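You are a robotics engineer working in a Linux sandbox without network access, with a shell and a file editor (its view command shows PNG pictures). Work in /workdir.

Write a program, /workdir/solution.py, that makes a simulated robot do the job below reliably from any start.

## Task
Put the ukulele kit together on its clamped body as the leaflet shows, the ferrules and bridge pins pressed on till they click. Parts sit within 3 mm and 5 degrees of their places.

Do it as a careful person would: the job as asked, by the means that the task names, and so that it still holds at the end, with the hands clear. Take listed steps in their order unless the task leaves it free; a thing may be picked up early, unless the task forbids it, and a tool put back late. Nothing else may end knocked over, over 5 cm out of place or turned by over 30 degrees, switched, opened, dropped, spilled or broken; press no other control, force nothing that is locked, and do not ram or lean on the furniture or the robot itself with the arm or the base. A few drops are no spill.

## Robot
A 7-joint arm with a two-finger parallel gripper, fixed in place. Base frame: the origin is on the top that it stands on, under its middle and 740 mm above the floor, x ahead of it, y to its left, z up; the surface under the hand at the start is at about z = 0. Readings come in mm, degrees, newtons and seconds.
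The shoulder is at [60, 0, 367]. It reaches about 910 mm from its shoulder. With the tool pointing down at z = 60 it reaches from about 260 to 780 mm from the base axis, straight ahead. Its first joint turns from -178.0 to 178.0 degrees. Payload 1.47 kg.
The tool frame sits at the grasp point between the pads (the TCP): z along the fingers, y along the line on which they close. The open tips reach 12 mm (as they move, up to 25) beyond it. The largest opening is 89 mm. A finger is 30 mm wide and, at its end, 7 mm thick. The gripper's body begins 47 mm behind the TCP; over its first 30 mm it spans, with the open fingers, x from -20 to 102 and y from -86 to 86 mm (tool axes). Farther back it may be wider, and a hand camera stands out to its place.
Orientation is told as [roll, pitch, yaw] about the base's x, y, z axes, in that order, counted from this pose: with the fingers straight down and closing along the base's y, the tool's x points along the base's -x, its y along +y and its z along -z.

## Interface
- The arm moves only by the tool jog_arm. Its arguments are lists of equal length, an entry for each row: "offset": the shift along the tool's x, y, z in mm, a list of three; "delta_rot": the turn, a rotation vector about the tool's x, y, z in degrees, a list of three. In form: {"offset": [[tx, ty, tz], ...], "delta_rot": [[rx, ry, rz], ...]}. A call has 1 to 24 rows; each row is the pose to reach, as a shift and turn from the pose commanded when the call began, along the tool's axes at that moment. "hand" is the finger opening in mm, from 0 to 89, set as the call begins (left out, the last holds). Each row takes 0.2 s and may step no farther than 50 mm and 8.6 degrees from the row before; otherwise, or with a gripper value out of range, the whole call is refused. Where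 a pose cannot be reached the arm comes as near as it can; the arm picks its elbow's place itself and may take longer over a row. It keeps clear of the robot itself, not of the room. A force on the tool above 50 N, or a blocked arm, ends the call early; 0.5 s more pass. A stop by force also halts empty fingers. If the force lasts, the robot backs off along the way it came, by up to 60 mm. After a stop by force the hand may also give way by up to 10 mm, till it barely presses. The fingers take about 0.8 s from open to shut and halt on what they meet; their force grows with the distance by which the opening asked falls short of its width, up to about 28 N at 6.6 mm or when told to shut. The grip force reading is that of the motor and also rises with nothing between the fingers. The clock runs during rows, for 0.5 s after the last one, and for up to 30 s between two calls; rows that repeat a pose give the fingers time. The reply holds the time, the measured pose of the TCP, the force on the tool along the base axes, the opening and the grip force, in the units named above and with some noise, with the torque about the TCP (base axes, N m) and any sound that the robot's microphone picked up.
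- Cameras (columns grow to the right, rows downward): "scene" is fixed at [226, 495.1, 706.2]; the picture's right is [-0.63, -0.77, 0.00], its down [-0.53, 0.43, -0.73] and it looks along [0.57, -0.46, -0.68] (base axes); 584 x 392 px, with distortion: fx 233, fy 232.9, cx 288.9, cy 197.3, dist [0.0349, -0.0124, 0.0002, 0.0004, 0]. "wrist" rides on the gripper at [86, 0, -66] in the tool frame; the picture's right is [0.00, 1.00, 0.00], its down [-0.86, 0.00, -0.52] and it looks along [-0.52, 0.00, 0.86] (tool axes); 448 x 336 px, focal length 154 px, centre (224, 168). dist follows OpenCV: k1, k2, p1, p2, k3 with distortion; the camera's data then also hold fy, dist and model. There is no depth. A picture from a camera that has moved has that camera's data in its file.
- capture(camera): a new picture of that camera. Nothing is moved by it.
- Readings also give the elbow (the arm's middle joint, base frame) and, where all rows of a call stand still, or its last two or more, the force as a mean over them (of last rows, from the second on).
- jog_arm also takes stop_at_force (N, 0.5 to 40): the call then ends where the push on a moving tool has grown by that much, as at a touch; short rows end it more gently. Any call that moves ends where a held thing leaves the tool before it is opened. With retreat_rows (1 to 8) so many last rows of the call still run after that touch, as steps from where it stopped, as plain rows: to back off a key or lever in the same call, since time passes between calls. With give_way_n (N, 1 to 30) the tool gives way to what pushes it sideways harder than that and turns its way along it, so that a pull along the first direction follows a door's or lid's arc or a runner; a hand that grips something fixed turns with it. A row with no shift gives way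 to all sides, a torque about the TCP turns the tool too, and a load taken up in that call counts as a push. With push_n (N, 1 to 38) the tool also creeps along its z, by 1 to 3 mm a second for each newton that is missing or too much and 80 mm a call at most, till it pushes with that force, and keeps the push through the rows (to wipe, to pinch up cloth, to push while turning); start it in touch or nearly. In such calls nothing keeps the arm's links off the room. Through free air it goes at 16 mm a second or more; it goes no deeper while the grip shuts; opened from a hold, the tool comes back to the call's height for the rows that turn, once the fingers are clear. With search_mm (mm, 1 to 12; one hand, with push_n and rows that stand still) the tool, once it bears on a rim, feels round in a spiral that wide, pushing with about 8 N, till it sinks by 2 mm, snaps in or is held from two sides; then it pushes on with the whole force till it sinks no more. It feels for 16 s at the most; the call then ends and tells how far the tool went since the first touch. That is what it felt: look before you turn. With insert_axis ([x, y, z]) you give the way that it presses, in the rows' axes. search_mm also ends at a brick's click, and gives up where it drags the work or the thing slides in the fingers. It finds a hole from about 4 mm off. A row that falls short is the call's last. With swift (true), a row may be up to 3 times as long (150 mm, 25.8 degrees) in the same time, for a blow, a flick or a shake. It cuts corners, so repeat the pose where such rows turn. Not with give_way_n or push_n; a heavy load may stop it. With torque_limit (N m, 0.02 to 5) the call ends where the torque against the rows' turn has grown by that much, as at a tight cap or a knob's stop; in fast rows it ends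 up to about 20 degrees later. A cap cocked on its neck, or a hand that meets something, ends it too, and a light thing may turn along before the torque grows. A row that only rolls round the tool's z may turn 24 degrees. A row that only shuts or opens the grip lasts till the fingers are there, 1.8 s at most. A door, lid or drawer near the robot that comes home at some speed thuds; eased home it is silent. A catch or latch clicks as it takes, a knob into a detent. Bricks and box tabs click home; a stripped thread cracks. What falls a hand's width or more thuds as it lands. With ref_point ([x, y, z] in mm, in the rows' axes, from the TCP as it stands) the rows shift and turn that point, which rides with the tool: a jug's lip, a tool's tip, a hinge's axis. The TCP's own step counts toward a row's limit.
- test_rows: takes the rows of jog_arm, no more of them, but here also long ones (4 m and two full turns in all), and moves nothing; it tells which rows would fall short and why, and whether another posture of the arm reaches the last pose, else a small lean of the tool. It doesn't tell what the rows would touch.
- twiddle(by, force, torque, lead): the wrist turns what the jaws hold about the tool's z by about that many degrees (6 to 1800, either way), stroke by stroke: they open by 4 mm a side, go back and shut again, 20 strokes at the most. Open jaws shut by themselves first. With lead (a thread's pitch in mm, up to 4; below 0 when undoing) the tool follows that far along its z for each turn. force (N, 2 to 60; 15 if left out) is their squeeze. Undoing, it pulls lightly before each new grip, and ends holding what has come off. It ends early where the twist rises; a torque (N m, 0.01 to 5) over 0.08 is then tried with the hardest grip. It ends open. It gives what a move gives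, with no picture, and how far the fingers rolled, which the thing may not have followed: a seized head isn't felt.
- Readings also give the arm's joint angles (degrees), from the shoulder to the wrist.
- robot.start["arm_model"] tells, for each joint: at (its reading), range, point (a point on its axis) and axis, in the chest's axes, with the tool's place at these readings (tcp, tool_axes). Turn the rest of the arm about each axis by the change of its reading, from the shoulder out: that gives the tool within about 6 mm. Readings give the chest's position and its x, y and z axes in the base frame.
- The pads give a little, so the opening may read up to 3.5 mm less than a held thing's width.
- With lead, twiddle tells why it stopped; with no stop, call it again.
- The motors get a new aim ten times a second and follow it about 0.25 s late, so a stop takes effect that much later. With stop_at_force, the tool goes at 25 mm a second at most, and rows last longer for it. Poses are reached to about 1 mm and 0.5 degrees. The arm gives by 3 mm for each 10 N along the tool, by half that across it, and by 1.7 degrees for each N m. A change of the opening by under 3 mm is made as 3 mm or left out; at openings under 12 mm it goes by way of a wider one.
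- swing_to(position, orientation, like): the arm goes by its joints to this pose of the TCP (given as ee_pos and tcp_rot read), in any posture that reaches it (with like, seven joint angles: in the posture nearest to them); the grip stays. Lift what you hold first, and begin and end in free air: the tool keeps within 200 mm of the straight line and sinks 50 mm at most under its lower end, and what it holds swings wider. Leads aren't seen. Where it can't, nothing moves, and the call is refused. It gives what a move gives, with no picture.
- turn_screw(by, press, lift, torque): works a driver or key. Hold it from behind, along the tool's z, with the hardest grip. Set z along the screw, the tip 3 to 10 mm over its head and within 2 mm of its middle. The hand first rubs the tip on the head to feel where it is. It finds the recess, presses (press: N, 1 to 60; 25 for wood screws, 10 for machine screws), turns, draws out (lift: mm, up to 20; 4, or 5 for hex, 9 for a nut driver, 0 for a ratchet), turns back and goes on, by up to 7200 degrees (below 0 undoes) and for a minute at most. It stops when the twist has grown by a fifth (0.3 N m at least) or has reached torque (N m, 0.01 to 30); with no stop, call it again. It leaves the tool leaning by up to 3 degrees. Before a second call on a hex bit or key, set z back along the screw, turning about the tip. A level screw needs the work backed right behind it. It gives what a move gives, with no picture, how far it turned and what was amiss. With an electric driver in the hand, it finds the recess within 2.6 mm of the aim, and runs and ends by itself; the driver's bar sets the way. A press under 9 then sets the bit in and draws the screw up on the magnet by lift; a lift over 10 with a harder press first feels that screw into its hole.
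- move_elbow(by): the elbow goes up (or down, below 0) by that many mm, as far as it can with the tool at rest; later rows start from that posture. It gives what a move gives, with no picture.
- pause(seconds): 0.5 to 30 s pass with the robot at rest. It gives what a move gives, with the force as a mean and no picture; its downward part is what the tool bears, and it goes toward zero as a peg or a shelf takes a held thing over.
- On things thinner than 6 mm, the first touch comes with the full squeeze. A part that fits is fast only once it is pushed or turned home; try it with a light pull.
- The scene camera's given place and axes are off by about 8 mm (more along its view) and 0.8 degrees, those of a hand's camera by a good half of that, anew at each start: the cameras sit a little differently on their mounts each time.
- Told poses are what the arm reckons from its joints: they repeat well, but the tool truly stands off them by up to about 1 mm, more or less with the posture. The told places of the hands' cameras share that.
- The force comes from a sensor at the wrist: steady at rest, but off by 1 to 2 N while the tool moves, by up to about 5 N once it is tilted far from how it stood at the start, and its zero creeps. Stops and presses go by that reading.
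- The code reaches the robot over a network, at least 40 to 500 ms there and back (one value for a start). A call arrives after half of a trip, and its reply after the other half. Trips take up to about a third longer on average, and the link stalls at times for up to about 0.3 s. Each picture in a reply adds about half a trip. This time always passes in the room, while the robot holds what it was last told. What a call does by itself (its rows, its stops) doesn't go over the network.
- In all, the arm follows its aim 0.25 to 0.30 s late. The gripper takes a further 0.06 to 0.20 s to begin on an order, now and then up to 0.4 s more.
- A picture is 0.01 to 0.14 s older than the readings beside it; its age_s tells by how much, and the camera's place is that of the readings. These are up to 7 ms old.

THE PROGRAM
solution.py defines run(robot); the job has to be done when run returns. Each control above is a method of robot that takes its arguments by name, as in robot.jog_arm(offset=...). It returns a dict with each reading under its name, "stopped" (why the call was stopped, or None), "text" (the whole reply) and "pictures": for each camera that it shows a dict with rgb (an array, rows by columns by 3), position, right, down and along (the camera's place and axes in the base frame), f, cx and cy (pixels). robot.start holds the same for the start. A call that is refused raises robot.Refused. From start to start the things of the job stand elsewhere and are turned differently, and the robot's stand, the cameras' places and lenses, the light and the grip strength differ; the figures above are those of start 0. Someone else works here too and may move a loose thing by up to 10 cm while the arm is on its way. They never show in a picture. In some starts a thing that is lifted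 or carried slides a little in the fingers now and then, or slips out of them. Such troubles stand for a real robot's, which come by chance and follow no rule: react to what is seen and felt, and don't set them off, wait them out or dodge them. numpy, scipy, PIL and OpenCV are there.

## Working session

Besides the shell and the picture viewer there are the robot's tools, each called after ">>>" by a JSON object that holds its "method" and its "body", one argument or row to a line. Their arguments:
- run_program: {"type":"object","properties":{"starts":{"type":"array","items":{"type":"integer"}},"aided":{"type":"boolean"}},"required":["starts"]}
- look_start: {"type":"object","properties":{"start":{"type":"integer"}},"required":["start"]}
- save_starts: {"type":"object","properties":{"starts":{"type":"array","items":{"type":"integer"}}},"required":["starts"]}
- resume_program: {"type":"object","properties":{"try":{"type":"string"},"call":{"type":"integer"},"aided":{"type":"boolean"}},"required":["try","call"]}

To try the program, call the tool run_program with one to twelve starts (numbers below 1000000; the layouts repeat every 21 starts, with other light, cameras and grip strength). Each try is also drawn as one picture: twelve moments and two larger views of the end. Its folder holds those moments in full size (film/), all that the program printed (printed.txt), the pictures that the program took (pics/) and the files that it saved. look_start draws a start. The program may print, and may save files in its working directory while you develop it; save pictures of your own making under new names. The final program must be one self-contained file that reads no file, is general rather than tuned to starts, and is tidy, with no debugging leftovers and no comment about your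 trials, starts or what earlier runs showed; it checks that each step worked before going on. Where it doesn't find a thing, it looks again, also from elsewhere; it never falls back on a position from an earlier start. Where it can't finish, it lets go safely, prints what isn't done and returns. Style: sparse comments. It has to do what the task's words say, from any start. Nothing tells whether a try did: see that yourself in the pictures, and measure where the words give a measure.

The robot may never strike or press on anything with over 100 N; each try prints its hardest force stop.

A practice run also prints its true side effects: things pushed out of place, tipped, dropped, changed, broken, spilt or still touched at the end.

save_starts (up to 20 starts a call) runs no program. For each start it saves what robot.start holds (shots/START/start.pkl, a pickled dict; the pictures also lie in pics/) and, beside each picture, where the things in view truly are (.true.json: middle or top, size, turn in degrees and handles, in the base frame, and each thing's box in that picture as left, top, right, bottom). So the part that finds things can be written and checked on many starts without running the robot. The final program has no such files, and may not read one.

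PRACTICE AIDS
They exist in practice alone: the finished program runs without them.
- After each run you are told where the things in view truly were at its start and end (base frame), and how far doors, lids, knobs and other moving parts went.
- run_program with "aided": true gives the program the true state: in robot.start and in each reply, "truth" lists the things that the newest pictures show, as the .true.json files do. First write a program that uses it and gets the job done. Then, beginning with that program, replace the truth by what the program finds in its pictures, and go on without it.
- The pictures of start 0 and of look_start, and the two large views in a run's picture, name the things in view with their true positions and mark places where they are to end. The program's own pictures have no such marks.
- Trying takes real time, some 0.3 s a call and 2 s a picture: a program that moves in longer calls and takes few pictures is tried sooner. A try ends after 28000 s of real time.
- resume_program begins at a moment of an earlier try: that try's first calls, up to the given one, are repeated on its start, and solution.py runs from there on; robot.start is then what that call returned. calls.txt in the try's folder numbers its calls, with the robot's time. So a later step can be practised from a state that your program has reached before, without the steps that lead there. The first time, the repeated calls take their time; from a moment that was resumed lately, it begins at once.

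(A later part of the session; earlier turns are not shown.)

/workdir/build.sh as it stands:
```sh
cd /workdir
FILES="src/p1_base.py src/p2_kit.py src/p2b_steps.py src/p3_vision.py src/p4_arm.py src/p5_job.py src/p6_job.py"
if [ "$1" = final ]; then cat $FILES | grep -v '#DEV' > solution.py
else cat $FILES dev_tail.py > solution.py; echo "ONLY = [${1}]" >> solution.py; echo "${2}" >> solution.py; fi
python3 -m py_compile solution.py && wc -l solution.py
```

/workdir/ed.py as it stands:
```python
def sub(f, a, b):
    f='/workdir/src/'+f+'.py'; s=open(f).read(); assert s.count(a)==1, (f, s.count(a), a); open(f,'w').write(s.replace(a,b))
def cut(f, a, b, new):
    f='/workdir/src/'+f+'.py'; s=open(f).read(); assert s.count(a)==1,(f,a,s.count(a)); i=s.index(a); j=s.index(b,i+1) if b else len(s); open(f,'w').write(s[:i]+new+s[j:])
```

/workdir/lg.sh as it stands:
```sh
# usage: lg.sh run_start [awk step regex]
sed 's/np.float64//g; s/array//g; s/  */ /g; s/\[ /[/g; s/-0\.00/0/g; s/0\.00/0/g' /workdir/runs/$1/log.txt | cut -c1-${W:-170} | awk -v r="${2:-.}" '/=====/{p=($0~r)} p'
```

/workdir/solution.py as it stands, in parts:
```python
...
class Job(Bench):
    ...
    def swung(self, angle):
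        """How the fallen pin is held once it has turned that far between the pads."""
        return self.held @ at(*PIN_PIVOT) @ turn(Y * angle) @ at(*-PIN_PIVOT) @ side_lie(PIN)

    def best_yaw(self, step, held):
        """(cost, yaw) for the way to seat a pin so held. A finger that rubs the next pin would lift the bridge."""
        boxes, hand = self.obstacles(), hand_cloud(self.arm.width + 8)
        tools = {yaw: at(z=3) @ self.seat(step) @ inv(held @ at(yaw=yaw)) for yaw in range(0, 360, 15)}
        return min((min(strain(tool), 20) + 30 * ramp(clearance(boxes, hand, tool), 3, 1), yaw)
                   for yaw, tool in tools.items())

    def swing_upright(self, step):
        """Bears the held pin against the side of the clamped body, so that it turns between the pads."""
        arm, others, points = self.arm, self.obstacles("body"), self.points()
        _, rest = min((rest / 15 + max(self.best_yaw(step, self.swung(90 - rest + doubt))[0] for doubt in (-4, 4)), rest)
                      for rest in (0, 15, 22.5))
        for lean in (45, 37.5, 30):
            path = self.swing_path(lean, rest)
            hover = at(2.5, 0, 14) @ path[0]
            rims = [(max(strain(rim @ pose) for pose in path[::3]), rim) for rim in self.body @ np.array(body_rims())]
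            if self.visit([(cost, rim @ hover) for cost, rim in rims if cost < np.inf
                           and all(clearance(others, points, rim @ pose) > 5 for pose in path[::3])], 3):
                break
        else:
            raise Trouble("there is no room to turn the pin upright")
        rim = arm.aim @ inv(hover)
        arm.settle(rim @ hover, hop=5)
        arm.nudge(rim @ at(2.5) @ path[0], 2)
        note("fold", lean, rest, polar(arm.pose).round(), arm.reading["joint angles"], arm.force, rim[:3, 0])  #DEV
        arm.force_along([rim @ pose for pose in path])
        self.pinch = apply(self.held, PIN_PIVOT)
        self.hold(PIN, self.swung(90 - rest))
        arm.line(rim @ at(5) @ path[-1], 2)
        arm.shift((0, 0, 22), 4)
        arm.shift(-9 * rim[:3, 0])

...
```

```bash
cd /workdir; W=140 sh lg.sh 047_start0 '= bridge pin [24]' | grep -v "^sightings\|^make out\|^in hand\|^leaflet" | cut -c1-150 | head -120
```

```text
===== bridge pin 2 224.8
choose 0.0 (0, 0, 7, 90, 8.3, -8, 0, None) 255 [-75.00 324.00 43.00 181.00 0 0] [-47.00 237.00 103.00 182.00 0 0] 
source 1.0 0.84 224 [0.18 0.08 -0.63 0 0 0.07] [192.63 -359.85 13.61]
item 0.84 57 0.7 [-0.09 0.05 0 0.01 0 0]
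at [-0.46 -0.28 0.22 0.10 -0.20 -0.14] [0.10 -0.20 0]
closed 8.0 28.2 [-0.10 -0.20 0.10]
DEV drop tumble [-24.10 -316.80 96.00]
TROUBLE it slipped out of the fingers
 straighten 0 1 [-80 -4.00 -52.00 158.00 52.00 36.00 44.00] [-80 -4.00 -52.00 158.00 52.00 36.00 44.00]
 straighten 0 1 [-70 40 -45.00 131.00 36.00 28.00 78.00] [-105.00 28.00 -16.00 132.00 -12.00 23.00 113.00]
choose 0.16 (0, 0, 16, 0, 8.3, 8, 0, (0, 40)) 285 [-93.00 320 28.00 178.00 0 0] True 
source 0.69 0.02 58 [1.49 0.11 -0.01 0 0 9.25] [45.27 -313.34 18.49]
TROUBLE the bridge pin 2 is not where it was
 straighten 20 1 [-8.00 13.00 -63.00 166.00 1.00 8.00 88.00] [-41.00 7.00 -40 164.00 -38.00 11.00 116.00]
choose 0.15 (0, 0, 16, 0, 8.3, 8, 0, (0, 40)) 270 [-93.00 321.00 28.00 178.00 0 0] True 
source 0.69 0.12 59 [0.38 -0.71 -0.01 0 0 16.51] [45.22 -312.60 18.50]
at [-0.37 -0.03 -0.19 0 0.20 0.01] [0.20 -0.10 0]
closed 8.4 27.6 [0.40 -0.40 -0.30]
put down [39.00 529.00 30 111.00 0 40] [471.41 331.74 17.59]
 straighten 0 1 [2.00 47.00 44.00 107.00 -59.00 56.00 -40] [49.00 36.00 -9.00 111.00 -16.00 38.00 -66.00]
choose 0.15 (-6, 0, 7.9, 180, 8.3, 11.75, 0, None) 0 [37.00 534.00 25.00 118.00 0 0] True 
source 0.83 0.61 77 [2.19 -0.67 0.01 0 0 -1.86] [467.80 331.82 8.17]
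at [-0.12 0.13 -1.12 0.10 0.10 0.28] [-1.00 -1.60 4.90]
floor 1.17 [0.10 -0.60 0.80]
closed 8.4 28.3 [0.60 -0.30 0.10]
 straighten 70 1 [-134.00 65.00 86.00 158.00 -32.00 58.00 -93.00] [-158.00 10 125.00 158.00 35.00 59.00 -146.00]
fold 45 0 [-2.00 248.00 93.00 271.00 0 45.00] [-156.5, -23.0, 128.8, 153.0, 64.8, 66.3, -175.6] [0.60 -0.20 -0.50] [0.02 1.00 0]
 [-0.15 0.23 -0.22] [0.60 -0.20 -0.30] 8.4
 [0.17 0.82 0.28] [1.20 2.80 -0.20] 8.4
 [-0.21 2.07 -0.11] [1.20 5.10 -0.90] 8.4
 [-0.01 1.47 0.19] [1.20 9.60 0.90] 8.4
 [-0.01 1.07 0.39] [1.80 9.10 0.50] 8.4
 [0.12 0.08 0.60] [2.60 10.50 2.40] 8.0
 [0.35 -0.51 -0.35] [2.00 10.80 2.90] 8.0
 [0.37 -1.31 -0.57] [2.20 8.70 -0.20] 8.0
 [0.07 -1.11 -0.47] [3.30 6.80 -0.60] 8.0
 [-0.43 -0.71 0.13] [2.30 4.70 -1.20] 8.0
 [-0.40 1.14 -0.02] [1.20 5.30 0.20] 8.0
 [-0.30 1.04 -0.12] [1.60 7.80 0.10] 8.0
 [0.26 -0.64 0.13] [1.30 6.90 -1.00] 8.0
 [-0.19 -0.90 0.69] [1.60 5.40 -1.70] 8.0
 [0.31 -0.80 0.09] [0.50 4.20 0.50] 8.0
 !! 577.1 [] stopped in row 2: the arm was blocked (arm near the robot's body); the 8.0 [308.0, -16.3, 99.4]
 [0.06 -4.07 0.16] [0.60 -0.10 -0.10] 8.0
 !! 578.4 [] stopped in row 2: the arm was blocked (arm near the robot's body); the 8.0 [307.8, -14.5, 99.3]
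 [-0.14 -2.27 0.06] [0.40 0.20 -0.20] 8.0
 !! 579.6 [] stopped in row 2: the arm was blocked (arm near the robot's body); the 8.0 [308.0, -14.2, 99.4]
 [0.06 -1.97 0.16] [0.30 -0.40 -0.20] 8.0
TROUBLE a move was refused: row 1 steps farther than a row can; nothing moved
 !! 581.0 [] stopped in row 3: the arm was blocked (arm near the robot's body); the 8.0 [308.4, -14.3, 105.0]
 !! 582.5 [] stopped in row 1: the arm was blocked (arm near the robot's body); the 8.0 [308.4, -14.5, 104.9]
 !! 583.4 [] stopped in row 2: the arm was blocked (arm near the robot's body); the 8.0 [308.4, -14.5, 104.9]
 straighten 70 2 [-86.00 7.00 123.00 109.00 -6.00 75.00 -21.00] [-86.00 7.00 123.00 109.00 -6.00 75.00 -21.00]
put down [34.00 463.00 32.00 205.00 0 0] [432.82 246.22 14.95]
 straighten 20 2 [-114.00 25.00 143.00 126.00 -6.00 66.00 -47.00] [28.00 -19.00 -5.00 126.00 9.00 66.00 -60]
choose 0.06 (-6, 0, 7.9, 180, 8.3, 11.75, 0, None) 0 [36.00 484.00 25.00 203.00 0 0] True 
source 0.84 0.54 77 [2.58 0.39 0.01 0 0 0.87] [443.40 264.25 8.18]
at [0.15 0.11 -0.71 0.10 -0.30 -0.19] [-2.40 -0.90 5.50]
floor 0.82 [-0.50 -0.40 0.70]
closed 8.0 27.3 [0.20 -0.40 -0.40]
fold 45 0 [-2.00 248.00 93.00 271.00 0 45.00] [1.9, 15.2, -30.1, 154.7, 58.9, 56.9, -171.4] [0.50 -0.20 -0.70] [0.02 1.00 0]
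 [0.25 -0.13 -0.21] [0.80 -0.10 -0.80] 8.0
 [0.37 0.66 -0.50] [0.40 1.60 0.20] 8.0
 [-0.01 2.02 0.10] [1.60 4.40 -1.30] 8.0
 [-0.21 1.62 0.20] [1.70 8.60 -0.30] 8.0
 [-0.31 1.12 0.30] [1.90 10.30 0.70] 8.0
 [-0.08 -0.28 0.41] [1.90 10.90 3.40] 8.0
 [0.15 -0.46 0.06] [1.90 9.00 1.10] 8.0
 [-0.12 -0.47 -0.15] [2.00 8.20 0.70] 8.0
 [0 -0.32 -0.41] [2.00 7.50 0.50] 8.0
 [-0.04 -1.02 -0.72] [1.40 6.30 -0.80] 8.0
 [-0.24 -1.12 0.08] [2.20 5.30 -1.60] 8.0
 [0.36 -0.82 0.88] [0.10 2.10 -1.10] 8.0
 [0.31 -0.10 -0.23] [1.10 3.40 -1.20] 8.0
 [0.06 0.42 0.09] [1.20 4.30 -1.40] 8.0
 [0.11 -0.63 0.42] [0.80 5.00 -0.70] 8.0
 [0.67 0.13 0.35] [1.10 2.80 -1.20] 8.0
 [0.82 0.43 0.38] [1.00 2.80 -0.20] 8.0
 [0.54 0.93 0.08] [2.20 6.40 1.10] 8.0
yaw ((2.2694247985224147), 240) 9.37
 unwind [-4.0, -15.0, 2.0, 123.7, 0.5, 71.2, -0.7] [460.10 -12.60 380.20]
socket 0.97 224 [0.83 -0.11 0.56 0 0.01 -0.07]
gauge -2.53 [0.10 -0.20 0.20]
settled [0 0] [0.19 -0.13 0.32 -0.02 0.38 -0.16]
down [0.14 -0.32 9.30 0.05 -0.15 -0.18] [0.35 0.07 0]
 push 1.2 0.9 [0.40 0.10] [0.70 0.50 1.40] 8.0
 push 2.4 1.7 [0.40 0.20] [-0.30 0.30 2.80] 8.0
 push 3.6 2.5 [0.50 0.20] [-0.10 0.30 4.20] 8.0
 push 4.44 2.7 [0.50 0.20] [-0.20 0.40 5.60] 8.0
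 push 5.04 2.8 [0.50 0.20] [-0.40 0.50 6.10] 8.0
 push 1.2 0.0 [0.10 0] [-0.20 1.10 3.70] 8.0
 push 2.4 0.4 [0 0] [0.10 0.80 4.90] 8.0
 push 3.6 1.1 [0 0.10] [-0.40 0.90 6.50] 8.0
 push 4.8 1.5 [0.10 0.30] [-1.30 -1.90 7.70] 8.0
 push 6.0 2.2 [-0.20 0.10] [-0.20 0.30 10] 8.0
 push 7.2 5.0 [0 0.20] [1.30 0 6.10] 8.0
 !! 753.9 ['heard: snap'] 8.0 [220.7, -177.5, 103.4]
 push 8.4 6.3 [-0.20 0.10] [0.20 1.00 6.20] 8.0
 push 9.6 6.8 [0 0.20] [-2.10 -1.10 7.40] 8.0
 push 10.8 6.9 [-0.10 0.10] [-0.50 1.10 12.00] 8.0
 push 11.4 6.9 [0 0] [-0.40 0.90 11.80] 8.0
 push 12.0 7.0 [-0.10 0] [-0.10 1.10 15.00] 8.0
choose 0.5 (0, 0, 7.5, 90, 29.5, 0, 0, None) 0 [-45.00 238.00 93.00 180 0 0] True 
source 0.91 0.15 356 [-0.37 -0.61 0.39 0 0 -0.04] [227.09 -168.65 75.61]
at [0.53 -0.04 0.03 0 -0.20 -0.15] [0.20 -0.30 -0.10]
closed 29.1 28.2 [0 -0.50 0.20]
DEV unseated
===== bridge pin 4 1072.8
choose 0.67 (0, 0, 7, 90, 8.3, -8, 0, None) 255 [-77.00 291.00 44.00 183.00 0 -4.00] [-47.00 211.00 104.00 182.00 0 -4.00] 
source 1.0 0.86 178 [-0.05 -0.19 -0.07 0 0 0.10] [192.18 -359.97 13.99]
item 0.89 56 0.78 [0.04 0.20 -0.01 0.01 0 0]
at [-0.28 -0.23 0.49 0.19 0.30 -0.08] [0.60 -0.50 -0.30]
closed 8.0 27.7 [0.50 -0.40 -0.10]
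 !! short ((3.181193334193998), (0.6020746395172343)) [-43.4, 20.0, 34.9, 143.7, 2.4, 3.7, -39.4] [0.50 -0.40 -0.10]
 straighten 0 1 [-15.00 47.00 43.00 124.00 -13.00 4.00 -53.00] [-7.00 42.00 40 123.00 22.00 6.00 -81.00]
DEV drop tumble [518.20 328.80 95.10]
TROUBLE it slipped out of the fingers
choose 0.4 (-6, 0, 7.9, 180, 8.3, 11.75, 0, None) 0 [36.00 572.00 25.00 44.00 0 0] True 
source 0.75 0.55 76 [1.16 -0.53 0.01 0 0 -0.33] [523.50 358.40 8.18]
 !! short ((3.2615091484272454), (0.6796487251911961)) [60.8, 52.5, -26.6, 99.1, 36.2, 36.9, 113.3] [1.40 -0.90 5.60]
```

```bash
cd /workdir && for s in 11 2 14 32 5; do echo "#### $s"; W=130 sh lg.sh 047_start$s '= bridge pin [24]' | grep "^=====\|^fold\|^yaw\|TROUBLE\|^gauge\|^press\|^choose\|put down"; done; sed -n 77,381p src/p4_arm.py | grep -n "def \|refused" | head -60
```

```text
#### 11
===== bridge pin 2 253.2
choose 0.76 (0, 0, 7, 270, 8.3, 8, 0, None) 300 [41.00 258.00 43.00 212.00 0 -4.00] [-22.00 208.00 104.00 247.00 0 -4.00] 
TROUBLE it slipped out of the fingers
choose 0.0 (0, 0, 16, 0, 8.3, 8, 0, (0, 40)) 15 [5.00 342.00 28.00 182.00 0 0] True 
put down [-25.00 674.00 30 235.00 0 40] [668.02 -290.15 17.13]
choose 0.73 (-6, 0, 7.9, 180, 8.3, 11.75, 0, None) 0 [-24.00 684.00 25.00 239.00 0 0] True 
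fold 45 15 [-21.00 349.00 93.00 260 0 45.00] [-68.5, 22.5, 26.0, 144.0, 55.8, 42.8, -153.6] [0.50 0.30 0.40] [0.51 0.86 0]
yaw ((0.7596897226902093), 240) 20.07
gauge -1.78 [0.20 0.50 0.60]
choose 0.94 (0, 0, 7.5, 90, 29.5, 0, 0, None) 0 [-24.00 213.00 94.00 69.00 0 4.00] True 
===== bridge pin 4 1317.1
choose 0.22 (0, 0, 7, 270, 8.3, 8, 0, None) 330 [42.00 290 42.00 241.00 0 0] [-16.00 219.00 103.00 241.00 0 0] 
TROUBLE it slipped out of the fingers
choose 0.18 (-6, 0, 7.9, 180, 8.3, 11.75, 0, None) 0 [-1.00 332.00 25.00 108.00 0 0] True 
fold 45 0 [-43.00 337.00 93.00 88.00 0 45.00] [-8.0, 22.6, -13.6, 140.4, -48.2, 50.5, 156.4] [0.20 0.10 0.40] [-0.71 -0.70 0]
yaw ((0.0), 90) 5.98
gauge -1.25 [0.30 0.10 0.60]
press 30 0.0 -0.51
#### 2
===== bridge pin 2 218.1
choose 0.51 (0, 0, 7, 90, 8.3, -8, 0, None) 210 [-26.00 275.00 42.00 159.00 0 0] [9.00 222.00 103.00 171.00 0 0] 
TROUBLE it slipped out of the fingers
choose 0.62 (-6, 0, 7.9, 180, 8.3, 11.75, 0, None) 0 [-42.00 388.00 25.00 41.00 0 0] True 
fold 45 0 [52.00 251.00 93.00 286.00 0 45.00] [-136.8, -49.4, 152.9, 125.7, -127.7, -65.6, -8.3] [0.20 -0.70 0.20] [-0.93 0.36 0]
TROUBLE there is no room to set the bridge pin 2 down
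choose 0.1 (0, 0, 7, 90, 8.3, -8, 0, None) 0 [50 326.00 46.00 212.00 0 0] [9.00 222.00 103.00 171.00 0 0] 
gauge 0.97 [1.10 -0.10 -0.20]
choose 0.53 (0, 0, 7.5, 90, 29.5, 0, 0, None) 0 [11.00 224.00 93.00 169.00 0 0] True 
===== bridge pin 4 1159.5
choose 1.35 (0, 0, 7, 90, 8.3, -8, 0, None) 210 [-31.00 252.00 43.00 165.00 0 -8.00] [10 198.00 105.00 170 0 -8.00] 
TROUBLE it slipped out of the fingers
choose 0.36 (-6, 0, 7.9, 180, 8.3, 11.75, 0, None) 0 [-45.00 430 25.00 312.00 0 0] True 
fold 45 15 [52.00 251.00 93.00 287.00 0 45.00] [-0.4, 18.8, 26.6, 149.5, 31.3, 50.7, -159.6] [0.90 -0.30 -0.20] [-0.93 0.36 0]
yaw ((2.3118167708828814), 300) 14.38
gauge -1.18 [1.10 0 -0.30]
#### 14
===== bridge pin 2 447.8
choose 1.43 (0, 0, 7, 90, 8.3, -8, 0, None) 180 [-79.00 711.00 42.00 207.00 0 8.00] [-65.00 514.00 104.00 245.00 0 8.00] 
TROUBLE it slipped out of the fingers
choose 0.41 (0, 0, 16, 0, 8.3, 8, 0, (0, 40)) 165 [-85.00 668.00 28.00 73.00 0 0] True 
put down [-85.00 564.00 29.00 86.00 0 40] [105.11 -562.12 16.68]
choose 0.22 (-6, 0, 7.9, 180, 8.3, 11.75, 0, None) 0 [-87.00 564.00 25.00 92.00 0 0] True 
fold 45 0 [-74.00 513.00 93.00 109.00 0 45.00] [-45.9, 36.0, -15.3, 117.9, -60.4, 42.4, 138.4] [0.10 -0.30 0.20] [-0.82 -0.58 0]
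yaw ((0.0), 90) 1.24
gauge -0.82 [-0.30 -0.30 1.00]
press 30 0.0 -0.63
choose 0.16 (0, 0, 7.5, 90, 29.5, 0, 0, None) 0 [-64.00 509.00 93.00 244.00 0 0] True 
===== bridge pin 4 1273.5
choose 2.75 (0, 0, 7, 90, 8.3, -8, 0, None) 150 [-81.00 727.00 43.00 179.00 0 8.00] [-68.00 502.00 104.00 248.00 0 8.00] 
TROUBLE it slipped out of the fingers
choose 8.23 (-6, 0, 7.9, 180, 8.3, 11.75, 0, None) 0 [-67.00 590 29.00 334.00 0 24.00] True 
choose 3.4 ((-4.5), 0, (7.9), 0, (8.3), 0, 0.0, None) 0 [-67.00 591.00 29.00 154.00 0 -20] True 
put down [-30 391.00 29.00 120 0 -20] [398.21 -200.79 7.97]
choose 0.29 (-6, 0, 7.9, 180, 8.3, 11.75, 0, None) 0 [-28.00 384.00 25.00 297.00 0 0] True 
fold 45 0 [-55.00 536.00 92.00 251.00 0 45.00] [-57.4, 39.0, -13.0, 111.4, 73.4, 56.4, -141.8] [-0.60 -0.50 1.00] [0.96 0.28 0]
yaw ((0.0), 90) 1.33
gauge -0.37 [-0.20 -0.20 1.00]
press 30 0.0 -0.71
#### 32
===== bridge pin 2 238.9
choose 0.79 (0, 0, 7, 270, 8.3, 8, 0, None) 300 [41.00 258.00 42.00 212.00 0 -4.00] [-22.00 208.00 103.00 247.00 0 -4.00] 
TROUBLE it slipped out of the fingers
choose 0.3 (-6, 0, 7.9, 180, 8.3, 11.75, 0, None) 0 [2.00 396.00 25.00 59.00 0 0] True 
fold 45 15 [-44.00 338.00 93.00 89.00 0 45.00] [8.2, 24.7, -29.2, 141.6, -42.2, 45.7, 151.9] [0 -0.40 0.40] [-0.71 -0.70 0]
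yaw ((0.07390588544347976), 240) 15.18
gauge -0.9 [0.20 -0.60 0.10]
choose 0.28 (0, 0, 7.5, 90, 29.5, 0, 0, None) 0 [-24.00 214.00 92.00 69.00 0 0] True 
===== bridge pin 4 803.2
choose 0.24 (0, 0, 7, 270, 8.3, 8, 0, None) 330 [42.00 290 41.00 241.00 0 0] [-16.00 219.00 103.00 241.00 0 0] 
TROUBLE it slipped out of the fingers
choose 0.17 (-6, 0, 7.9, 180, 8.3, 11.75, 0, None) 0 [1.00 373.00 25.00 248.00 0 0] True 
fold 45 0 [-21.00 349.00 92.00 260 1.00 45.00] [-74.9, 23.5, 32.2, 144.9, 54.2, 40.0, -152.9] [-0.20 -0.20 -1.20] [0.51 0.86 0]
yaw ((0.0), 90) 5.2
gauge -1.27 [-0.40 -0.20 -1.10]
press 30 0.0 -0.32
#### 5
===== bridge pin 2 218.9
choose 0.62 (0, 0, 7, 90, 8.3, -8, 0, None) 225 [-91.00 268.00 42.00 137.00 0 0] [-58.00 329.00 103.00 148.00 0 0] 
TROUBLE it slipped out of the fingers
choose 3.0 (0, 0, 16, 0, 8.3, 11, 1.4641000000000004, None) 180 [-98.00 369.00 30 99.00 0 -8.00] True 
put down [-25.00 477.00 30 85.00 0 -8.00] [498.35 -190.33 18.48]
choose 0.01 (0, 0, 16, 0, 8.3, 8, 0, (0, 40)) 345 [-23.00 486.00 28.00 185.00 0 0] True 
put down [-20 560 29.00 260 0 40] [585.08 -195.01 16.91]
choose 0.19 (-6, 0, 7.9, 180, 8.3, 11.75, 0, None) 0 [-19.00 563.00 25.00 258.00 0 0] True 
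fold 45 0 [-32.00 417.00 93.00 257.00 0 45.00] [-70.7, 27.6, 20.6, 133.6, 57.9, 42.7, -147.8] [1.20 0.60 4.50] [0.71 0.70 0]
yaw ((0.0), 90) 0.72
gauge -0.6 [0.30 0 -0.20]
press 30 0.0 -0.69
choose 0.08 (0, 0, 7.5, 90, 29.5, 0, 0, None) 0 [-57.00 334.00 93.00 147.00 0 0] True 
===== bridge pin 4 955.3
choose 1.27 (0, 0, 7, 90, 8.3, -8, 0, None) 165 [-91.00 239.00 41.00 77.00 0 0] [-55.00 305.00 103.00 145.00 0 0] 
TROUBLE it slipped out of the fingers
choose 0.26 (-6, 0, 7.9, 180, 8.3, 11.75, 0, None) 0 [-105.00 383.00 25.00 282.00 0 0] True 
fold 45 0 [-32.00 416.00 93.00 257.00 0 45.00] [-63.5, 26.7, 13.2, 133.4, 61.6, 45.6, -150.1] [1.40 0.70 4.30] [0.71 0.70 0]
yaw ((0.0), 90) 0.28
gauge -0.56 [0.70 0.20 -0.10]
press 30 0.0 -0.42
1:def arcs(corners, step=42.0):
15:    def __init__(self, robot):
25:    def pose(self):
31:    def width(self):
35:    def force(self):
39:    def told_mount(self):
45:    def mount(self):
48:    def listen(self, reading):
54:    def take(self, reading):
62:    def arrived(self):
66:    def rows_for(self, poses):
71:    def send(self, poses, **options):
75:            raise Trouble(f"a move was refused: {refusal}")
79:    def jog(self, poses, **options):
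97:    def line(self, goal, step=40.0, **options):
100:    def shift(self, offset, step=40.0, **options):
103:    def nudge(self, goal, step, **options):
107:    def touch(self, depth, force=3.0):
112:    def push(self, force, free):
134:    def slide(self, shift, free, sink):
146:    def force_along(self, poses):
155:    def wait(self, seconds=0.5):
158:    def fingers(self, opening):
166:    def here(self):
169:    def verdict(self, poses):
175:    def can_follow(self, corners):
182:    def can_reach(self, poses, opening):
190:    def route(self, goal, boxes, points):
199:        def wanted(pose):
223:    def travel(self, goal, boxes, points):
245:    def straighten(self, boxes, points):
265:    def unwind(self):
274:    def swing(self, pose, like):
285:    def settle(self, goal, point=(0, 0, 0), within=0.25, hop=8.0):
299:    def look(self):
```

```bash
cd /workdir; W=140 sh lg.sh 047_start0 '= bridge pin 4' | grep -v "^sightings\|^leaflet\|^ \[\|^ push" | cut -c1-170 | tail -n +12 | head -70; echo; echo "######"; W=150 sh lg.sh 047_start2 '= bridge pin 2' | sed -n '/^fold/,/^socket/p' | grep -v "^sightings" | head -60
```

```text
choose 0.4 (-6, 0, 7.9, 180, 8.3, 11.75, 0, None) 0 [36.00 572.00 25.00 44.00 0 0] True 
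source 0.75 0.55 76 [1.16 -0.53 0.01 0 0 -0.33] [523.50 358.40 8.18]
 !! short ((3.2615091484272454), (0.6796487251911961)) [60.8, 52.5, -26.6, 99.1, 36.2, 36.9, 113.3] [1.40 -0.90 5.60]
at [0.04 -0.35 -1.31 0.10 -0.20 0.18] [1.40 -0.90 5.60]
floor 1.17 [0.90 -0.10 0.50]
closed 8.8 27.8 [0.50 -0.40 -0.40]
 !! 1190.7 ['heard: thud'] stopped in row 4: the held thing left the tool; the commanded pose is 0.0 [322.6, -12.8, 328.3]
TROUBLE it slipped out of the fingers
 straighten 0 2 [31.00 -7.00 -49.00 112.00 -174.00 -78.00 61.00] [-8.00 -35.00 -10 136.00 5.00 84.00 -117.00]
 straighten 40 1 [-8.00 -35.00 -49.00 176.00 -26.00 40 -107.00] [-31.00 -28.00 -14.00 177.00 6.00 37.00 -128.00]
 straighten 0 1 [-33.00 -19.00 43.00 173.00 -17.00 40 -39.00] [-31.00 -18.00 40 173.00 -19.00 40 -38.00]
make out [239.98 -55.08 43.79] 0.46 (False, False, ([243.19, -51.92, 47.95]), 45) []
make out [238.53 -53.95 43.79] 0.49 (True, False, ([238.53, -53.95, 58.29]), 12) []
 straighten 0 1 [-46.00 -23.00 36.00 172.00 -24.00 39.00 -52.00] [-46.00 -23.00 36.00 172.00 -24.00 39.00 -52.00]
make out [247.58 -154.47 70.07] 0.72 (False, False, ([244.57, -157.82, 74.23]), -132) []
choose 0.21 (-6, 0, 7.9, 180, 8.3, 11.75, 0, None) 0 [-36.00 244.00 92.00 264.00 0 0] True 
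source 0.71 0.5 58 [0.86 0.24 0.01 0 0 1.11] [244.16 -158.61 74.23]
at [-0.04 -0.36 -0.06 0.10 0 0.06] [-0.20 -0.10 1.70]
floor 0.06 [0.50 -0.30 0.90]
closed 8.4 27.9 [0.40 -0.60 -0.50]
fold 45 0 [-2.00 248.00 93.00 271.00 0 45.00] [-7.5, 14.7, -21.4, 154.3, 56.6, 55.6, -169.9] [0 -0.10 -0.40] [0.02 1.00 0]
in hand 0.67 24 [-2.79 0.17 0.10 -0.06 -24.71 0.04]
yaw ((3.8842379642455205), 240) 24.71
in hand 0.72 25 [-0.38 0.14 0 0.02 0.35 -0.02]
in hand 0.48 25 [0.16 0.03 0 0.04 -0.07 -0.02]
socket 0.96 177 [-0.62 0.07 0.08 0.01 0 0.20]
TROUBLE the bridge pin 4 is not held as it should be
 straighten 0 1 [-18.00 30 56.00 124.00 -55.00 64.00 148.00] [51.00 18.00 -17.00 127.00 -25.00 47.00 128.00]
put down [33.00 475.00 30 86.00 0 25.00] [454.48 265.69 9.45]
make out [456.66 265.60 4.00] 0.85 (False, False, ([458.69, 261.58, 8.16]), -63) []
choose 0.2 (-6, 0, 7.9, 180, 8.3, 11.75, 0, None) 0 [35.00 479.00 25.00 261.00 0 0] True 
 straighten 20 1 [-17.00 37.00 40 124.00 -45.00 34.00 -61.00] [24.00 28.00 1.00 127.00 -1.00 25.00 -91.00]
source 0.88 0.24 78 [0.95 0.98 0.01 0 0 -0.51] [459.99 261.18 8.17]
at [-0.20 0.20 -0.62 -0.10 0 -0.01] [-1.60 -1.20 4.80]
floor 0.72 [0.40 -0.30 -0.10]
closed 8.0 27.8 [0.70 -0.30 -0.50]
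fold 45 0 [-2.00 249.00 94.00 271.00 0 45.00] [-26.8, 13.4, -3.0, 155.0, 53.6, 52.0, -167.9] [0.20 0.20 -1.20] [0.02 1.00 0]
in hand 0.88 24 [-0.33 0.10 0 -0.04 -6.62 0.05]
yaw ((1.9417869842158462), 240) 6.72
 unwind [-2.5, -14.9, 0.4, 123.6, 0.1, 71.4, -0.2] [460.10 -13.70 380.10]
 !! 1468.6 ['heard: thud'] stopped in row 10: the held thing left the tool; the commanded pose is 0.0 [392.4, -101.9, 379.9]
TROUBLE it slipped out of the fingers

######
fold 45 0 [52.00 251.00 93.00 286.00 0 45.00] [-136.8, -49.4, 152.9, 125.7, -127.7, -65.6, -8.3] [0.20 -0.70 0.20] [-0.93 0.36 0]
 [-0.41 -0.47 -0.16] [-1.70 -0.40 0.30] 8.1
 [-1.30 0.53 -0.25] [-3.30 0.50 -0.50] 8.1
 [-1.00 0.53 -0.15] [-5.00 2.10 0] 8.1
 [-0.70 0.93 0.45] [-6.20 2.50 -1.30] 8.1
 [-0.76 0.50 0.55] [-7.70 5.20 0.10] 8.1
 [-0.04 0.32 0.56] [-9.00 4.90 2.90] 8.1
 [-0.53 0.28 -0.19] [-8.80 5.00 2.90] 8.1
 [0.90 -0.33 -0.40] [-7.50 4.50 1.40] 8.1
 [-0.32 -0.12 -0.46] [-7.50 5.10 0.20] 8.1
 [0.57 -0.55 -0.46] [-7.10 4.70 -1.80] 8.1
 [0.82 -0.10 0.25] [-6.80 2.20 -2.70] 8.1
 [0.18 -0.36 -0.32] [-5.50 3.60 -1.10] 8.1
 [0.30 -0.29 0.52] [-5.20 2.40 -1.30] 8.1
 [0.32 0.20 0.26] [-5.20 2.10 -0.90] 8.1
 [0.81 -0.15 0.10] [-3.50 2.00 -0.90] 8.1
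 [-0.12 0.22 0.20] [-3.90 2.20 -0.50] 8.1
in hand 0.84 19 [-2.79 0.19 0.21 -0.05 -45.95 0.02]
 unwind [-48.7, -21.0, 83.5, 111.4, -158.0, -72.4, 48.7] [261.70 260.30 360.90]
TROUBLE there is no room to set the bridge pin 2 down
 unwind [-48.0, -21.0, 81.6, 108.1, -158.5, -76.1, 49.0] [262.20 259.70 384.30]
 unwind [-47.6, -20.3, 80.8, 104.3, -159.6, -79.7, 50.1] [262.00 260 408.30]
 !! short ((5.638262143604176), (0.9177312277268659)) [-92.8, -39.1, 133.0, 131.7, -121.5, -33.3, 16.0] [-3.70 8.20 -2.00]
 straighten 20 2 [-79.00 -21.00 94.00 102.00 -149.00 -85.00 49.00] [70 -29.00 -30 129.00 -2.00 78.00 -95.00]
make out [271.68 256.59 13.26] 0.68 (True, False, ([271.68, 256.59, 27.75]), -8) []
make out [208.96 125.90 42.90] 0.45 (False, False, ([208.49, 130.38, 47.07]), 96) []
 straighten 0 1 [82.00 35.00 -39.00 111.00 39.00 58.00 20] [41.00 28.00 7.00 114.00 10 49.00 40]
make out [351.41 125.27 42.90] 0.44 (False, False, ([350.44, 129.66, 47.05]), 102) []
 straighten 40 1 [52.00 20 -39.00 133.00 20 64.00 -3.00] [12.00 15.00 1.00 133.00 7.00 61.00 8.00]
make out [354.23 128.49 42.90] 0.39 (False, False, ([354.16, 123.99, 47.06]), -91) []
make out [85.38 406.56 20.47] 0.38 (False, False, ([80.92, 405.94, 24.62]), -172) []
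choose 0.1 (0, 0, 7, 90, 8.3, -8, 0, None) 0 [50 326.00 46.00 212.00 0 0] [9.00 222.00 103.00 171.00 0 0] 
source 0.61 0.55 77 [0.01 0.95 0 0 0 1.23] [271.83 257.53 27.75]
at [0.26 -0.25 -0.24 -0.20 -0.10 0.15] [1.00 -0.10 -0.20]
closed 8.5 27.7 [1.00 -0.20 -0.40]
in hand 0.92 24 [-0.26 -0.14 0 0 -0.41 0]
in hand 0.83 24 [0.26 0.05 0 -0.06 -0.27 0.05]
socket 0.94 267 [-0.21 0.29 0.14 0 0 0.34]
```

```bash
cd /workdir; sed -n 120,381p src/p4_arm.py | cut -c1-175
```

```text
    @property
    def mount(self):
        return self.told_mount @ self.correction

    def listen(self, reading):
        sounds = [line for line in reading.get("text", "").splitlines() if line.startswith("heard")]
        self.clicks += any("snap" in line or "click" in line for line in sounds)
        if sounds or reading.get("stopped") and "as was asked" not in reading["stopped"]: note("  !!", reading.get("time_s"), sounds, (reading.get("stopped") or "")[:70], read
        return reading

    def take(self, reading):
        self.reading = self.listen(reading)
        if reading["stopped"]:
            self.aim = self.pose
        if self.grasp and self.width < 0.6 * self.grasp:
            self.grasp = None
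            raise Dropped("it slipped out of the fingers")

    def arrived(self):
        distance, angle = gap(self.aim, self.pose)
        return distance < 3 and angle < 1.5

    def rows_for(self, poses):
        steps = [inv(self.aim) @ pose for pose in poses]
        return {"offset": [s[:3, 3].round(3).tolist() for s in steps],
                "delta_rot": [rotvec_of(s).round(4).tolist() for s in steps]}

    def send(self, poses, **options):
        try:
            reading = self.robot.jog_arm(**self.rows_for(poses), **options)
        except self.robot.Refused as refusal:
            raise Trouble(f"a move was refused: {refusal}")
        self.aim = poses[-1]
        self.take(reading)

    def jog(self, poses, **options):
        """Runs through the poses; False if the arm was stopped or fell short."""
        while poses:
            count = 20 if any(gap(self.aim, p)[1] > 160 for p in poses[:24]) else 24
            self.send(poses[:count], **options)
            poses = poses[count:]
            if self.reading["stopped"]:
                return False
            if not self.arrived():
                self.wait()
            if not self.arrived():
                note("  !! short", gap(self.aim, self.pose), self.reading["joint angles"], self.force)  #DEV
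                # Out of reach the robot forgets its aim; held back by something, it keeps it.
                if np.linalg.norm(self.force) < 7:
                    self.aim = self.pose
                return False
        return True

    def line(self, goal, step=40.0, **options):
        return self.jog(straight(self.aim, goal, step), **options)

    def shift(self, offset, step=40.0, **options):
        return self.line(at(*offset) @ self.aim, step, **options)

    def nudge(self, goal, step, **options):
        """Moves so that the measured pose, rather than the commanded one, comes to the goal."""
        return self.line(goal @ inv(self.pose) @ self.aim, step, **options)

    def touch(self, depth, force=3.0):
        """Goes down until the hand meets something; False if it does not."""
        self.shift((0, 0, -depth), 0.8, stop_at_force=force)
        return bool(self.reading["stopped"])

    def push(self, force, free):
        """Presses straight down with that force, or with 12 N after a click, lets off and tells how far it went.

        The arm yields outwards under load, so the aim leads inwards and follows what side force remains.
        """
        start, clicks, trim = self.pose, self.clicks, np.zeros(3)
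        inward = unit((SHOULDER - start[:3, 3]) * (1, 1, 0))
        first, sunk = self.aim, 0.0
        for _ in range(45):
            felt, travel = self.force - free, start[2, 3] - self.pose[2, 3]
            force = 12 if self.clicks > clicks else force
            if felt[2] > force or travel > 12 or self.reading["stopped"] and sunk:
                break
            sunk += np.clip(0.3 * (force + 1 - felt[2]), 0.6, 1.2 if felt[2] < 14 else 2)
            trim += np.clip(0.2 * felt * (1, 1, 0), -0.6, 0.6)
            lead = 0.53 * max(sunk - travel - 0.5, 0) * (felt[2] > 1.5)
            self.send([at(*(trim + lead * inward - sunk * Z)) @ first] * 3)
            note("    push", sunk, start[2, 3] - self.pose[2, 3], (self.pose - start)[:2, 3], self.force - free, self.width)  #DEV
        travel = start[2, 3] - self.pose[2, 3]
        self.line(at(z=0.3) @ self.pose, 3)
        return travel

    def slide(self, shift, free, sink):
        """Makes the level shift with a light push downwards, following what gives way by up to sink."""
        left, lowest = np.linalg.norm(shift), self.pose[2, 3] - sink
        for _ in range(30 + int(left / 3)):
            felt = self.force - free
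            if left < 1 or np.hypot(*felt[:2]) > 12 or self.pose[2, 3] < lowest:
                break
            step = min(4, left) * (felt[2] > 1.5)
            left -= step
            self.send([at(*(step * unit(shift) + np.clip(0.25 * (felt[2] - 4), -1.2, 1.2) * Z)) @ self.aim] * 3)
            note("    slide", left, self.pose[:3, 3], self.force - free)  #DEV

    def force_along(self, poses):
        """Runs through the poses against a resistance, with the aim leading by as much as the arm yields."""
        for pose in poses:
            for _ in range(3):
                self.send([at(*np.clip((self.aim - self.pose)[:3, 3], -7, 7)) @ pose] * 2)
                note("     ", (self.pose - pose)[:3, 3], self.force, self.width)  #DEV
                if np.linalg.norm((self.pose - pose)[:3, 3]) < 1.1:
                    break

    def wait(self, seconds=0.5):
        self.take(self.robot.pause(seconds=seconds))

    def fingers(self, opening):
        self.jog([self.aim] * 3, hand=float(opening))
        for _ in range(5):
            before = self.width
            self.wait()
            if abs(self.width - before) < 0.15:
                break

    def here(self):
        return polar(self.aim, 180 - self.reading["joint angles"][6] / 2)

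    def verdict(self, poses):
        try:
            return self.listen(self.robot.test_rows(**self.rows_for(poses)))["text"]
        except self.robot.Refused:
            return "every row is in reach"

    def can_follow(self, corners):
        poses = []
        for a, b in zip(corners, corners[1:]):
            count = int(max(abs(b[0] - a[0]) / 30, abs(b[0] + b[3] - a[0] - a[3]) / 60)) + 1
            poses += [unpolar(a + (b - a) * k / count) for k in range(1, count + 1)]
        return "every row is in reach" in self.verdict(poses[:24])

    def can_reach(self, poses, opening):
        """Whether some posture keeps the arm clear of the robot itself at each of the poses."""
        if min(box_distance(OWN_BOXES, apply(pose, hand_cloud(opening))).min() for pose in poses) > 40:
            return True
        if abs(self.width - opening) > 2:
            self.fingers(opening)
        return not any("no clear posture" in self.verdict([pose]) for pose in poses)

    def route(self, goal, boxes, points):
        """The lowest clear way to the goal, as polar corners."""
        a, b = self.here(), polar(goal)
        ends = [(pose, clearance(boxes, points, pose)) for pose in (self.aim, goal)]
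        lowest = min((points @ pose[2, :3]).min() for pose in (self.aim, goal))
        far = np.linalg.norm(self.aim[:2, 3] - goal[:2, 3]) > 110
        base = max(a[2], b[2], 85 - lowest if far else 0)
        best, least = (-np.inf, None), min(2, *(room - 5 for _, room in ends))

        def wanted(pose):
            """The room to keep: little straight above a tight end, and more away from it."""
            return min(15, *(room + 0.3 * (np.hypot(*(pose - end)[:2, 3]) + gap(pose, end)[1]) for end, room in ends))

        slants = (0, 20, 45, 90) if min(a[1], b[1]) < 280 else (0,)
        for rise, detour, slant in itertools.product((0, 25, 60, 110, 170), (None, (230, 660), (330, 330)), slants):
            high = [np.r_[p[0], p[1] + slant * (p[1] < 280), base + rise, p[3:]] for p in (a, b)]
            if detour:
                high[1:1] = [np.r_[p[0], np.clip(p[1], *detour), p[2:4], 0, 0] for p in high]
            corners, margin = [a, *high, b], 0
            strained = sum(strain(pose) == np.inf for pose in arcs(corners)[2:-2])
            for pose in arcs(corners, 60) + arcs(corners, 18):
                room = clearance(boxes, points, pose)
                margin = min(margin, room - wanted(pose))
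                if room < least or margin - 3 * strained <= best[0]:
                    break
            else:
                if margin > -1 and not strained:
                    return corners
                best = margin - 3 * strained, corners
        if best[1] is None:
            raise Unreachable("there is no clear way")
        return best[1]

    def travel(self, goal, boxes, points):
        shortfalls = 0
        for _ in range(7):
            rows = arcs(self.route(goal, boxes, points))
            start = polar(self.aim)[0]
            near = [*itertools.takewhile(lambda row: abs(polar(row)[0] - start) < 75, rows)]
            whole = len(near) == len(rows)
            arrived = self.jog(near + [goal] * 3 * whole)
            if self.reading["stopped"]:
                raise Trouble("the hand met something on its way")
            if abs(self.reading["joint angles"][2]) > 35:
                self.straighten(boxes, points)
            elif not arrived:
                shortfalls += 1
            if whole and gap(self.pose, goal)[0] < 3 + shortfalls:
                return
            if shortfalls == 3:
                break
            if shortfalls == 2 or abs(self.reading["joint angles"][2]) > 55:
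                self.unwind()
        raise Unreachable("the arm could not get there")

    def straighten(self, boxes, points):
        """Swings the elbow upright again, which drifts aside as the arm goes round."""
        start, joints, (bearing, radius, height, *attitude) = self.aim, self.reading["joint angles"], self.here()
        dip = 25 + 30 * ramp(abs(joints[2]), 45, 65)
        rise = next((z for z in (0, 20, 40, 70, 100) if clearance(boxes, points, at(z=z - dip) @ start) > 10), 130)
        stops = [at(z=rise) @ start]
        if max(abs(joints[2]), abs(joints[4])) > 80:
            stops = [at(z=max(rise, 200 - height)) @ start,
                     unpolar([bearing, max(radius, 280), max(height + rise, 400), *attitude])]
        for stop in stops:
            self.line(stop)
        joints, (bearing, _, _, roll, _, _) = self.reading["joint angles"], self.here()
        like = [bearing, joints[1] * np.cos(np.radians(joints[2])), 0, joints[3], 0, joints[5], 180 - roll]
        if not self.swing(self.pose, like):
            self.take(self.robot.move_elbow(by=400))
        note("  straighten", rise, len(stops), np.round(joints), np.round(self.reading["joint angles"]))  #DEV
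        self.aim = self.pose
        back = [self.aim, *stops[:-1], start]
        self.jog([row for a, b in zip(back, back[1:]) for row in straight(a, b)] + [start] * 2)

    def unwind(self):
        """Rises clear of everything and swings into an easy posture."""
        bearing, radius, height, *_ = self.here()
        self.shift((0, 0, max(200 - height, 0)))
        self.line(unpolar([bearing, np.clip(radius, 330, 520), max(height, 360), *self.here()[3:]]))
        if self.pose[2, 3] > 280:
            self.swing(unpolar([bearing, 400, 380, 180, 0, 0]), [bearing, -15, 0, 124, 0, 71, 0])
        note("  unwind", self.reading["joint angles"], self.pose[:3, 3])  #DEV

    def swing(self, pose, like):
        """Goes to the pose by the joints, into the posture nearest to the given one; False if it cannot."""
        angles = Rotation.from_matrix((pose @ DOWN)[:3, :3]).as_euler("xyz", degrees=True)
        try:
            self.take(self.robot.swing_to(position=pose[:3, 3].tolist(), orientation=angles.tolist(),
                                          like=[float(angle) for angle in like]))
        except self.robot.Refused:
            return False
        self.aim = self.pose
        return True

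    def settle(self, goal, point=(0, 0, 0), within=0.25, hop=8.0):
        """Lands on the goal from above. The joints stick, so each correction needs a run-up."""
        aim = goal
        for _ in range(6):
            if not self.jog(straight(self.aim, at(z=hop) @ aim) + straight(at(z=hop) @ aim, aim, 4) + [aim] * 2):
                return False
            miss = apply(goal, point) - apply(self.pose, point)
            spin = wrap(yaw_of(goal @ DOWN) - yaw_of(self.pose @ DOWN))
            if np.hypot(*miss[:2]) <= within and abs(miss[2]) < 0.7 and abs(spin) < 0.35:
                break
            centre = apply(aim, point)
            aim = at(*(centre + 0.8 * miss), spin * (abs(spin) > 0.25)) @ at(*-centre) @ aim
        return True

    def look(self):
        view = View(self.listen(self.robot.capture(camera="wrist"))["pictures"]["wrist"], self.correction)
        self.mounts.append(inv(self.pose) @ view.told)
        view.tool = view.told @ inv(self.told_mount)
        view.hand = view.blockers = moved(view.tool, grown(hand_boxes(self.width), 0.8))
        return view
```

```bash
cd /workdir && cat > e1.py <<'E'
from ed import *
sub('p6_job', '''        _, rest = min((rest / 15 + max(self.best_yaw(step, self.swung(90 - rest + doubt))[0] for doubt in (-4, 4)), rest)
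                      for rest in (0, 15, 22.5))
''', '''        # Near the robot's base the pin can only be seated with the tool leaning, so the swing keeps some lean.
        rest = min((0, 15, 22.5), key=lambda kept: kept / 15 + max(
            self.best_yaw(step, self.swung(90 - kept + doubt))[0] for doubt in (-4, 4)))
''')
E
python3 e1.py && sh build.sh final && python3 chk.py && diff final_candidate_1.py solution.py; grep -n "#" solution.py | cut -c1-150
```

```text
2317 solution.py
unused []
attrs unread set()
long [] False False False
32a33,36
> class Unseated(Trouble):
>     """The part that is to take the held one has left its seat."""
> 
> 
554c558
<              both_ways(0, 0, 0, 90, 0))]
---
>              both_ways(-6, 0, 0, 90, 0))]
1638c1642
<     def __init__(self, robot):
---
>     def __init__(self, robot, steps):
1639a1644
>         self.steps = {step.name: step for step in steps}
1899c1904
<     def swing_path(self, lean):
---
>     def swing_path(self, lean, rest):
1902c1907
<         stages += [(90, less) for less in np.arange(lean - 7.5, -0.1, -7.5)]
---
>         stages += [(90, less) for less in np.arange(lean - 7.5, rest - 0.1, -7.5)]
1908c1913,1924
<     def swing_upright(self):
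---
>     def swung(self, angle):
>         """How the fallen pin is held once it has turned that far between the pads."""
>         return self.held @ at(*PIN_PIVOT) @ turn(Y * angle) @ at(*-PIN_PIVOT) @ side_lie(PIN)
> 
>     def best_yaw(self, step, held):
>         """(cost, yaw) for the way to seat a pin so held. A finger that rubs the next pin would lift the bridge."""
>         boxes, hand = self.obstacles(), hand_cloud(self.arm.width + 8)
>         tools = {yaw: at(z=3) @ self.seat(step) @ inv(held @ at(yaw=yaw)) for yaw in range(0, 360, 15)}
>         return min((min(strain(tool), 20) + 30 * ramp(clearance(boxes, hand, tool), 3, 1), yaw)
>                    for yaw, tool in tools.items())
> 
>     def swing_upright(self, step):
1910,1911c1926,1929
<         arm, pivot = self.arm, self.held @ at(*PIN_PIVOT)
<         others, points = self.obstacles("body"), self.points()
---
>         arm, others, points = self.arm, self.obstacles("body"), self.points()
>         # Near the robot's base the pin can only be seated with the tool leaning, so the swing keeps some lean.
>         rest = min((0, 15, 22.5), key=lambda kept: kept / 15 + max(
>             self.best_yaw(step, self.swung(90 - kept + doubt))[0] for doubt in (-4, 4)))
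1913c1931
<             path = self.swing_path(lean)
---
>             path = self.swing_path(lean, rest)
1925,1926c1943,1944
<         self.hold(PIN, pivot @ turn(Y * 90) @ at(*-PIN_PIVOT) @ side_lie(PIN))
<         self.pinch = pivot[:3, 3]
---
>         self.pinch = apply(self.held, PIN_PIVOT)
>         self.hold(PIN, self.swung(90 - rest))
1936,1940c1954
<         boxes, hand, options = self.obstacles(), hand_cloud(self.arm.width + 8), []
<         for yaw in range(0, 360, 15):
<             tool = at(z=3) @ self.seat(step) @ inv(self.held @ at(yaw=yaw))
<             options.append((strain(tool) + 3 * ramp(clearance(boxes, hand, tool), 2.5, 0), yaw))
<         self.hold(step.part, self.held @ at(yaw=min(options)[1]))
---
>         self.hold(step.part, self.held @ at(yaw=self.best_yaw(step, self.held)[1]))
1983c1997
<                 self.swing_upright()
---
>                 self.swing_upright(step)
2045c2059,2063
<         return (fit.pose if fit.share > 0.55 else base) @ step.seat
---
>         if fit.share < 0.65 and step.base in (FRETBOARD.name, BRIDGE.name):
>             if not self.inspect(self.steps[step.base]):
>                 raise Unseated(f"the {step.base} has left its place")
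>             self.travel(self.above(self.seat(step), step.entry + 12))
>         return fit.pose @ step.seat if fit.share > 0.55 else self.seat(step)
2148c2166,2167
<         self.arm.fingers(89)
---
>         if self.held is None:
>             self.arm.fingers(89)
2227a2247,2248
>                 if isinstance(trouble, Unseated):
>                     self.refit(self.steps[step.base])
2229a2251,2257
>     def refit(self, step):
>         """Puts a part back in its seat, together with the pins that have clicked into it."""
>         riders = {name: self.where.pop(name) for name in self.done if self.steps[name].base == step.name}
>         self.done.remove(step.name)
>         self.assemble([step])
>         self.where.update(riders)
> 
2277c2305,2306
<     job, steps = Job(robot), leaflet()
---
>     steps = leaflet()
>     job = Job(robot, steps)
45:# ---------------------------------------------------------------- poses
161:# ---------------------------------------------------------------- the gripper
182:# ---------------------------------------------------------------- edge models of the kit
185:# An edge sample lies between a face and a wall. It shows where just one of them is turned to the
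186:# camera; a rim shows whenever its face does. A radius makes it the flank of a cylinder.
323:# ---------------------------------------------------------------- the parts
325:# The pads meet the part at x, y and reach depth below its top. The camera is on the side of yaw, and the
326:# pads' middle lies aside of the part in that direction. A lean tips the camera up. If leans are
327:# given, the part is taken at the first; at a second it is let go, so that it tips over.
329:# outline is the footprint for the coarse search and lies_at the height of the origin in the kit.
330:# The part is the same again after a turn of symmetry. Spare grips only serve to move it to a better place.
413:# The neck and the fretboard lie on rests, which stay behind.
459:# A fallen pin swings upright about this point between the pads, while its shank bears on the body's side.
480:# These are taken by one end, swung past the upright and let go, so that they tip over onto their other face.
487:# The bridge can also land on a long edge. It is tipped over in the same way.
502:# Face down, the neck rests on its posts and a dowel. It is taken by the head's end and upended.
537:# ---------------------------------------------------------------- the leaflet's steps
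539:# The seat is told in the frame of the base, where the socket's edges show it. The part meets the base
540:# at entry above the seat, and is in once it is below loose. peek is the tool's shift that bares the
541:# socket, and rim the one that puts the part beside it. With presses the fingertips push it home.
567:# ---------------------------------------------------------------- seeing
664:        # Blur mixes light, not grey levels, so the edge is placed in linear light.
773:    # Where wood borders on the table top, their blend has the colour of bone.
858:# ---------------------------------------------------------------- moving
906:    # Seen along the tool, the elbow should lie towards the base, or else the wrist flips over.
1021:                # Out of reach the robot forgets its aim; held back by something, it keeps it.
1233:# ---------------------------------------------------------------- the bench
1235:# Behind the jig stand the leaflet, leaning back, a mug and the wall.
1609:# ---------------------------------------------------------------- the job
1652:    # ------------------------------------------------------------ taking a part
1844:            # Of a long part, it is enough that one stretch comes free.
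1927:        # Near the robot's base the pin can only be seated with the tool leaning, so the swing keeps some lean.
2003:    # ------------------------------------------------------------ putting it in
2030:        # Edges behind the part can draw the fit away from it; then less of its tone lies within the outline.
```

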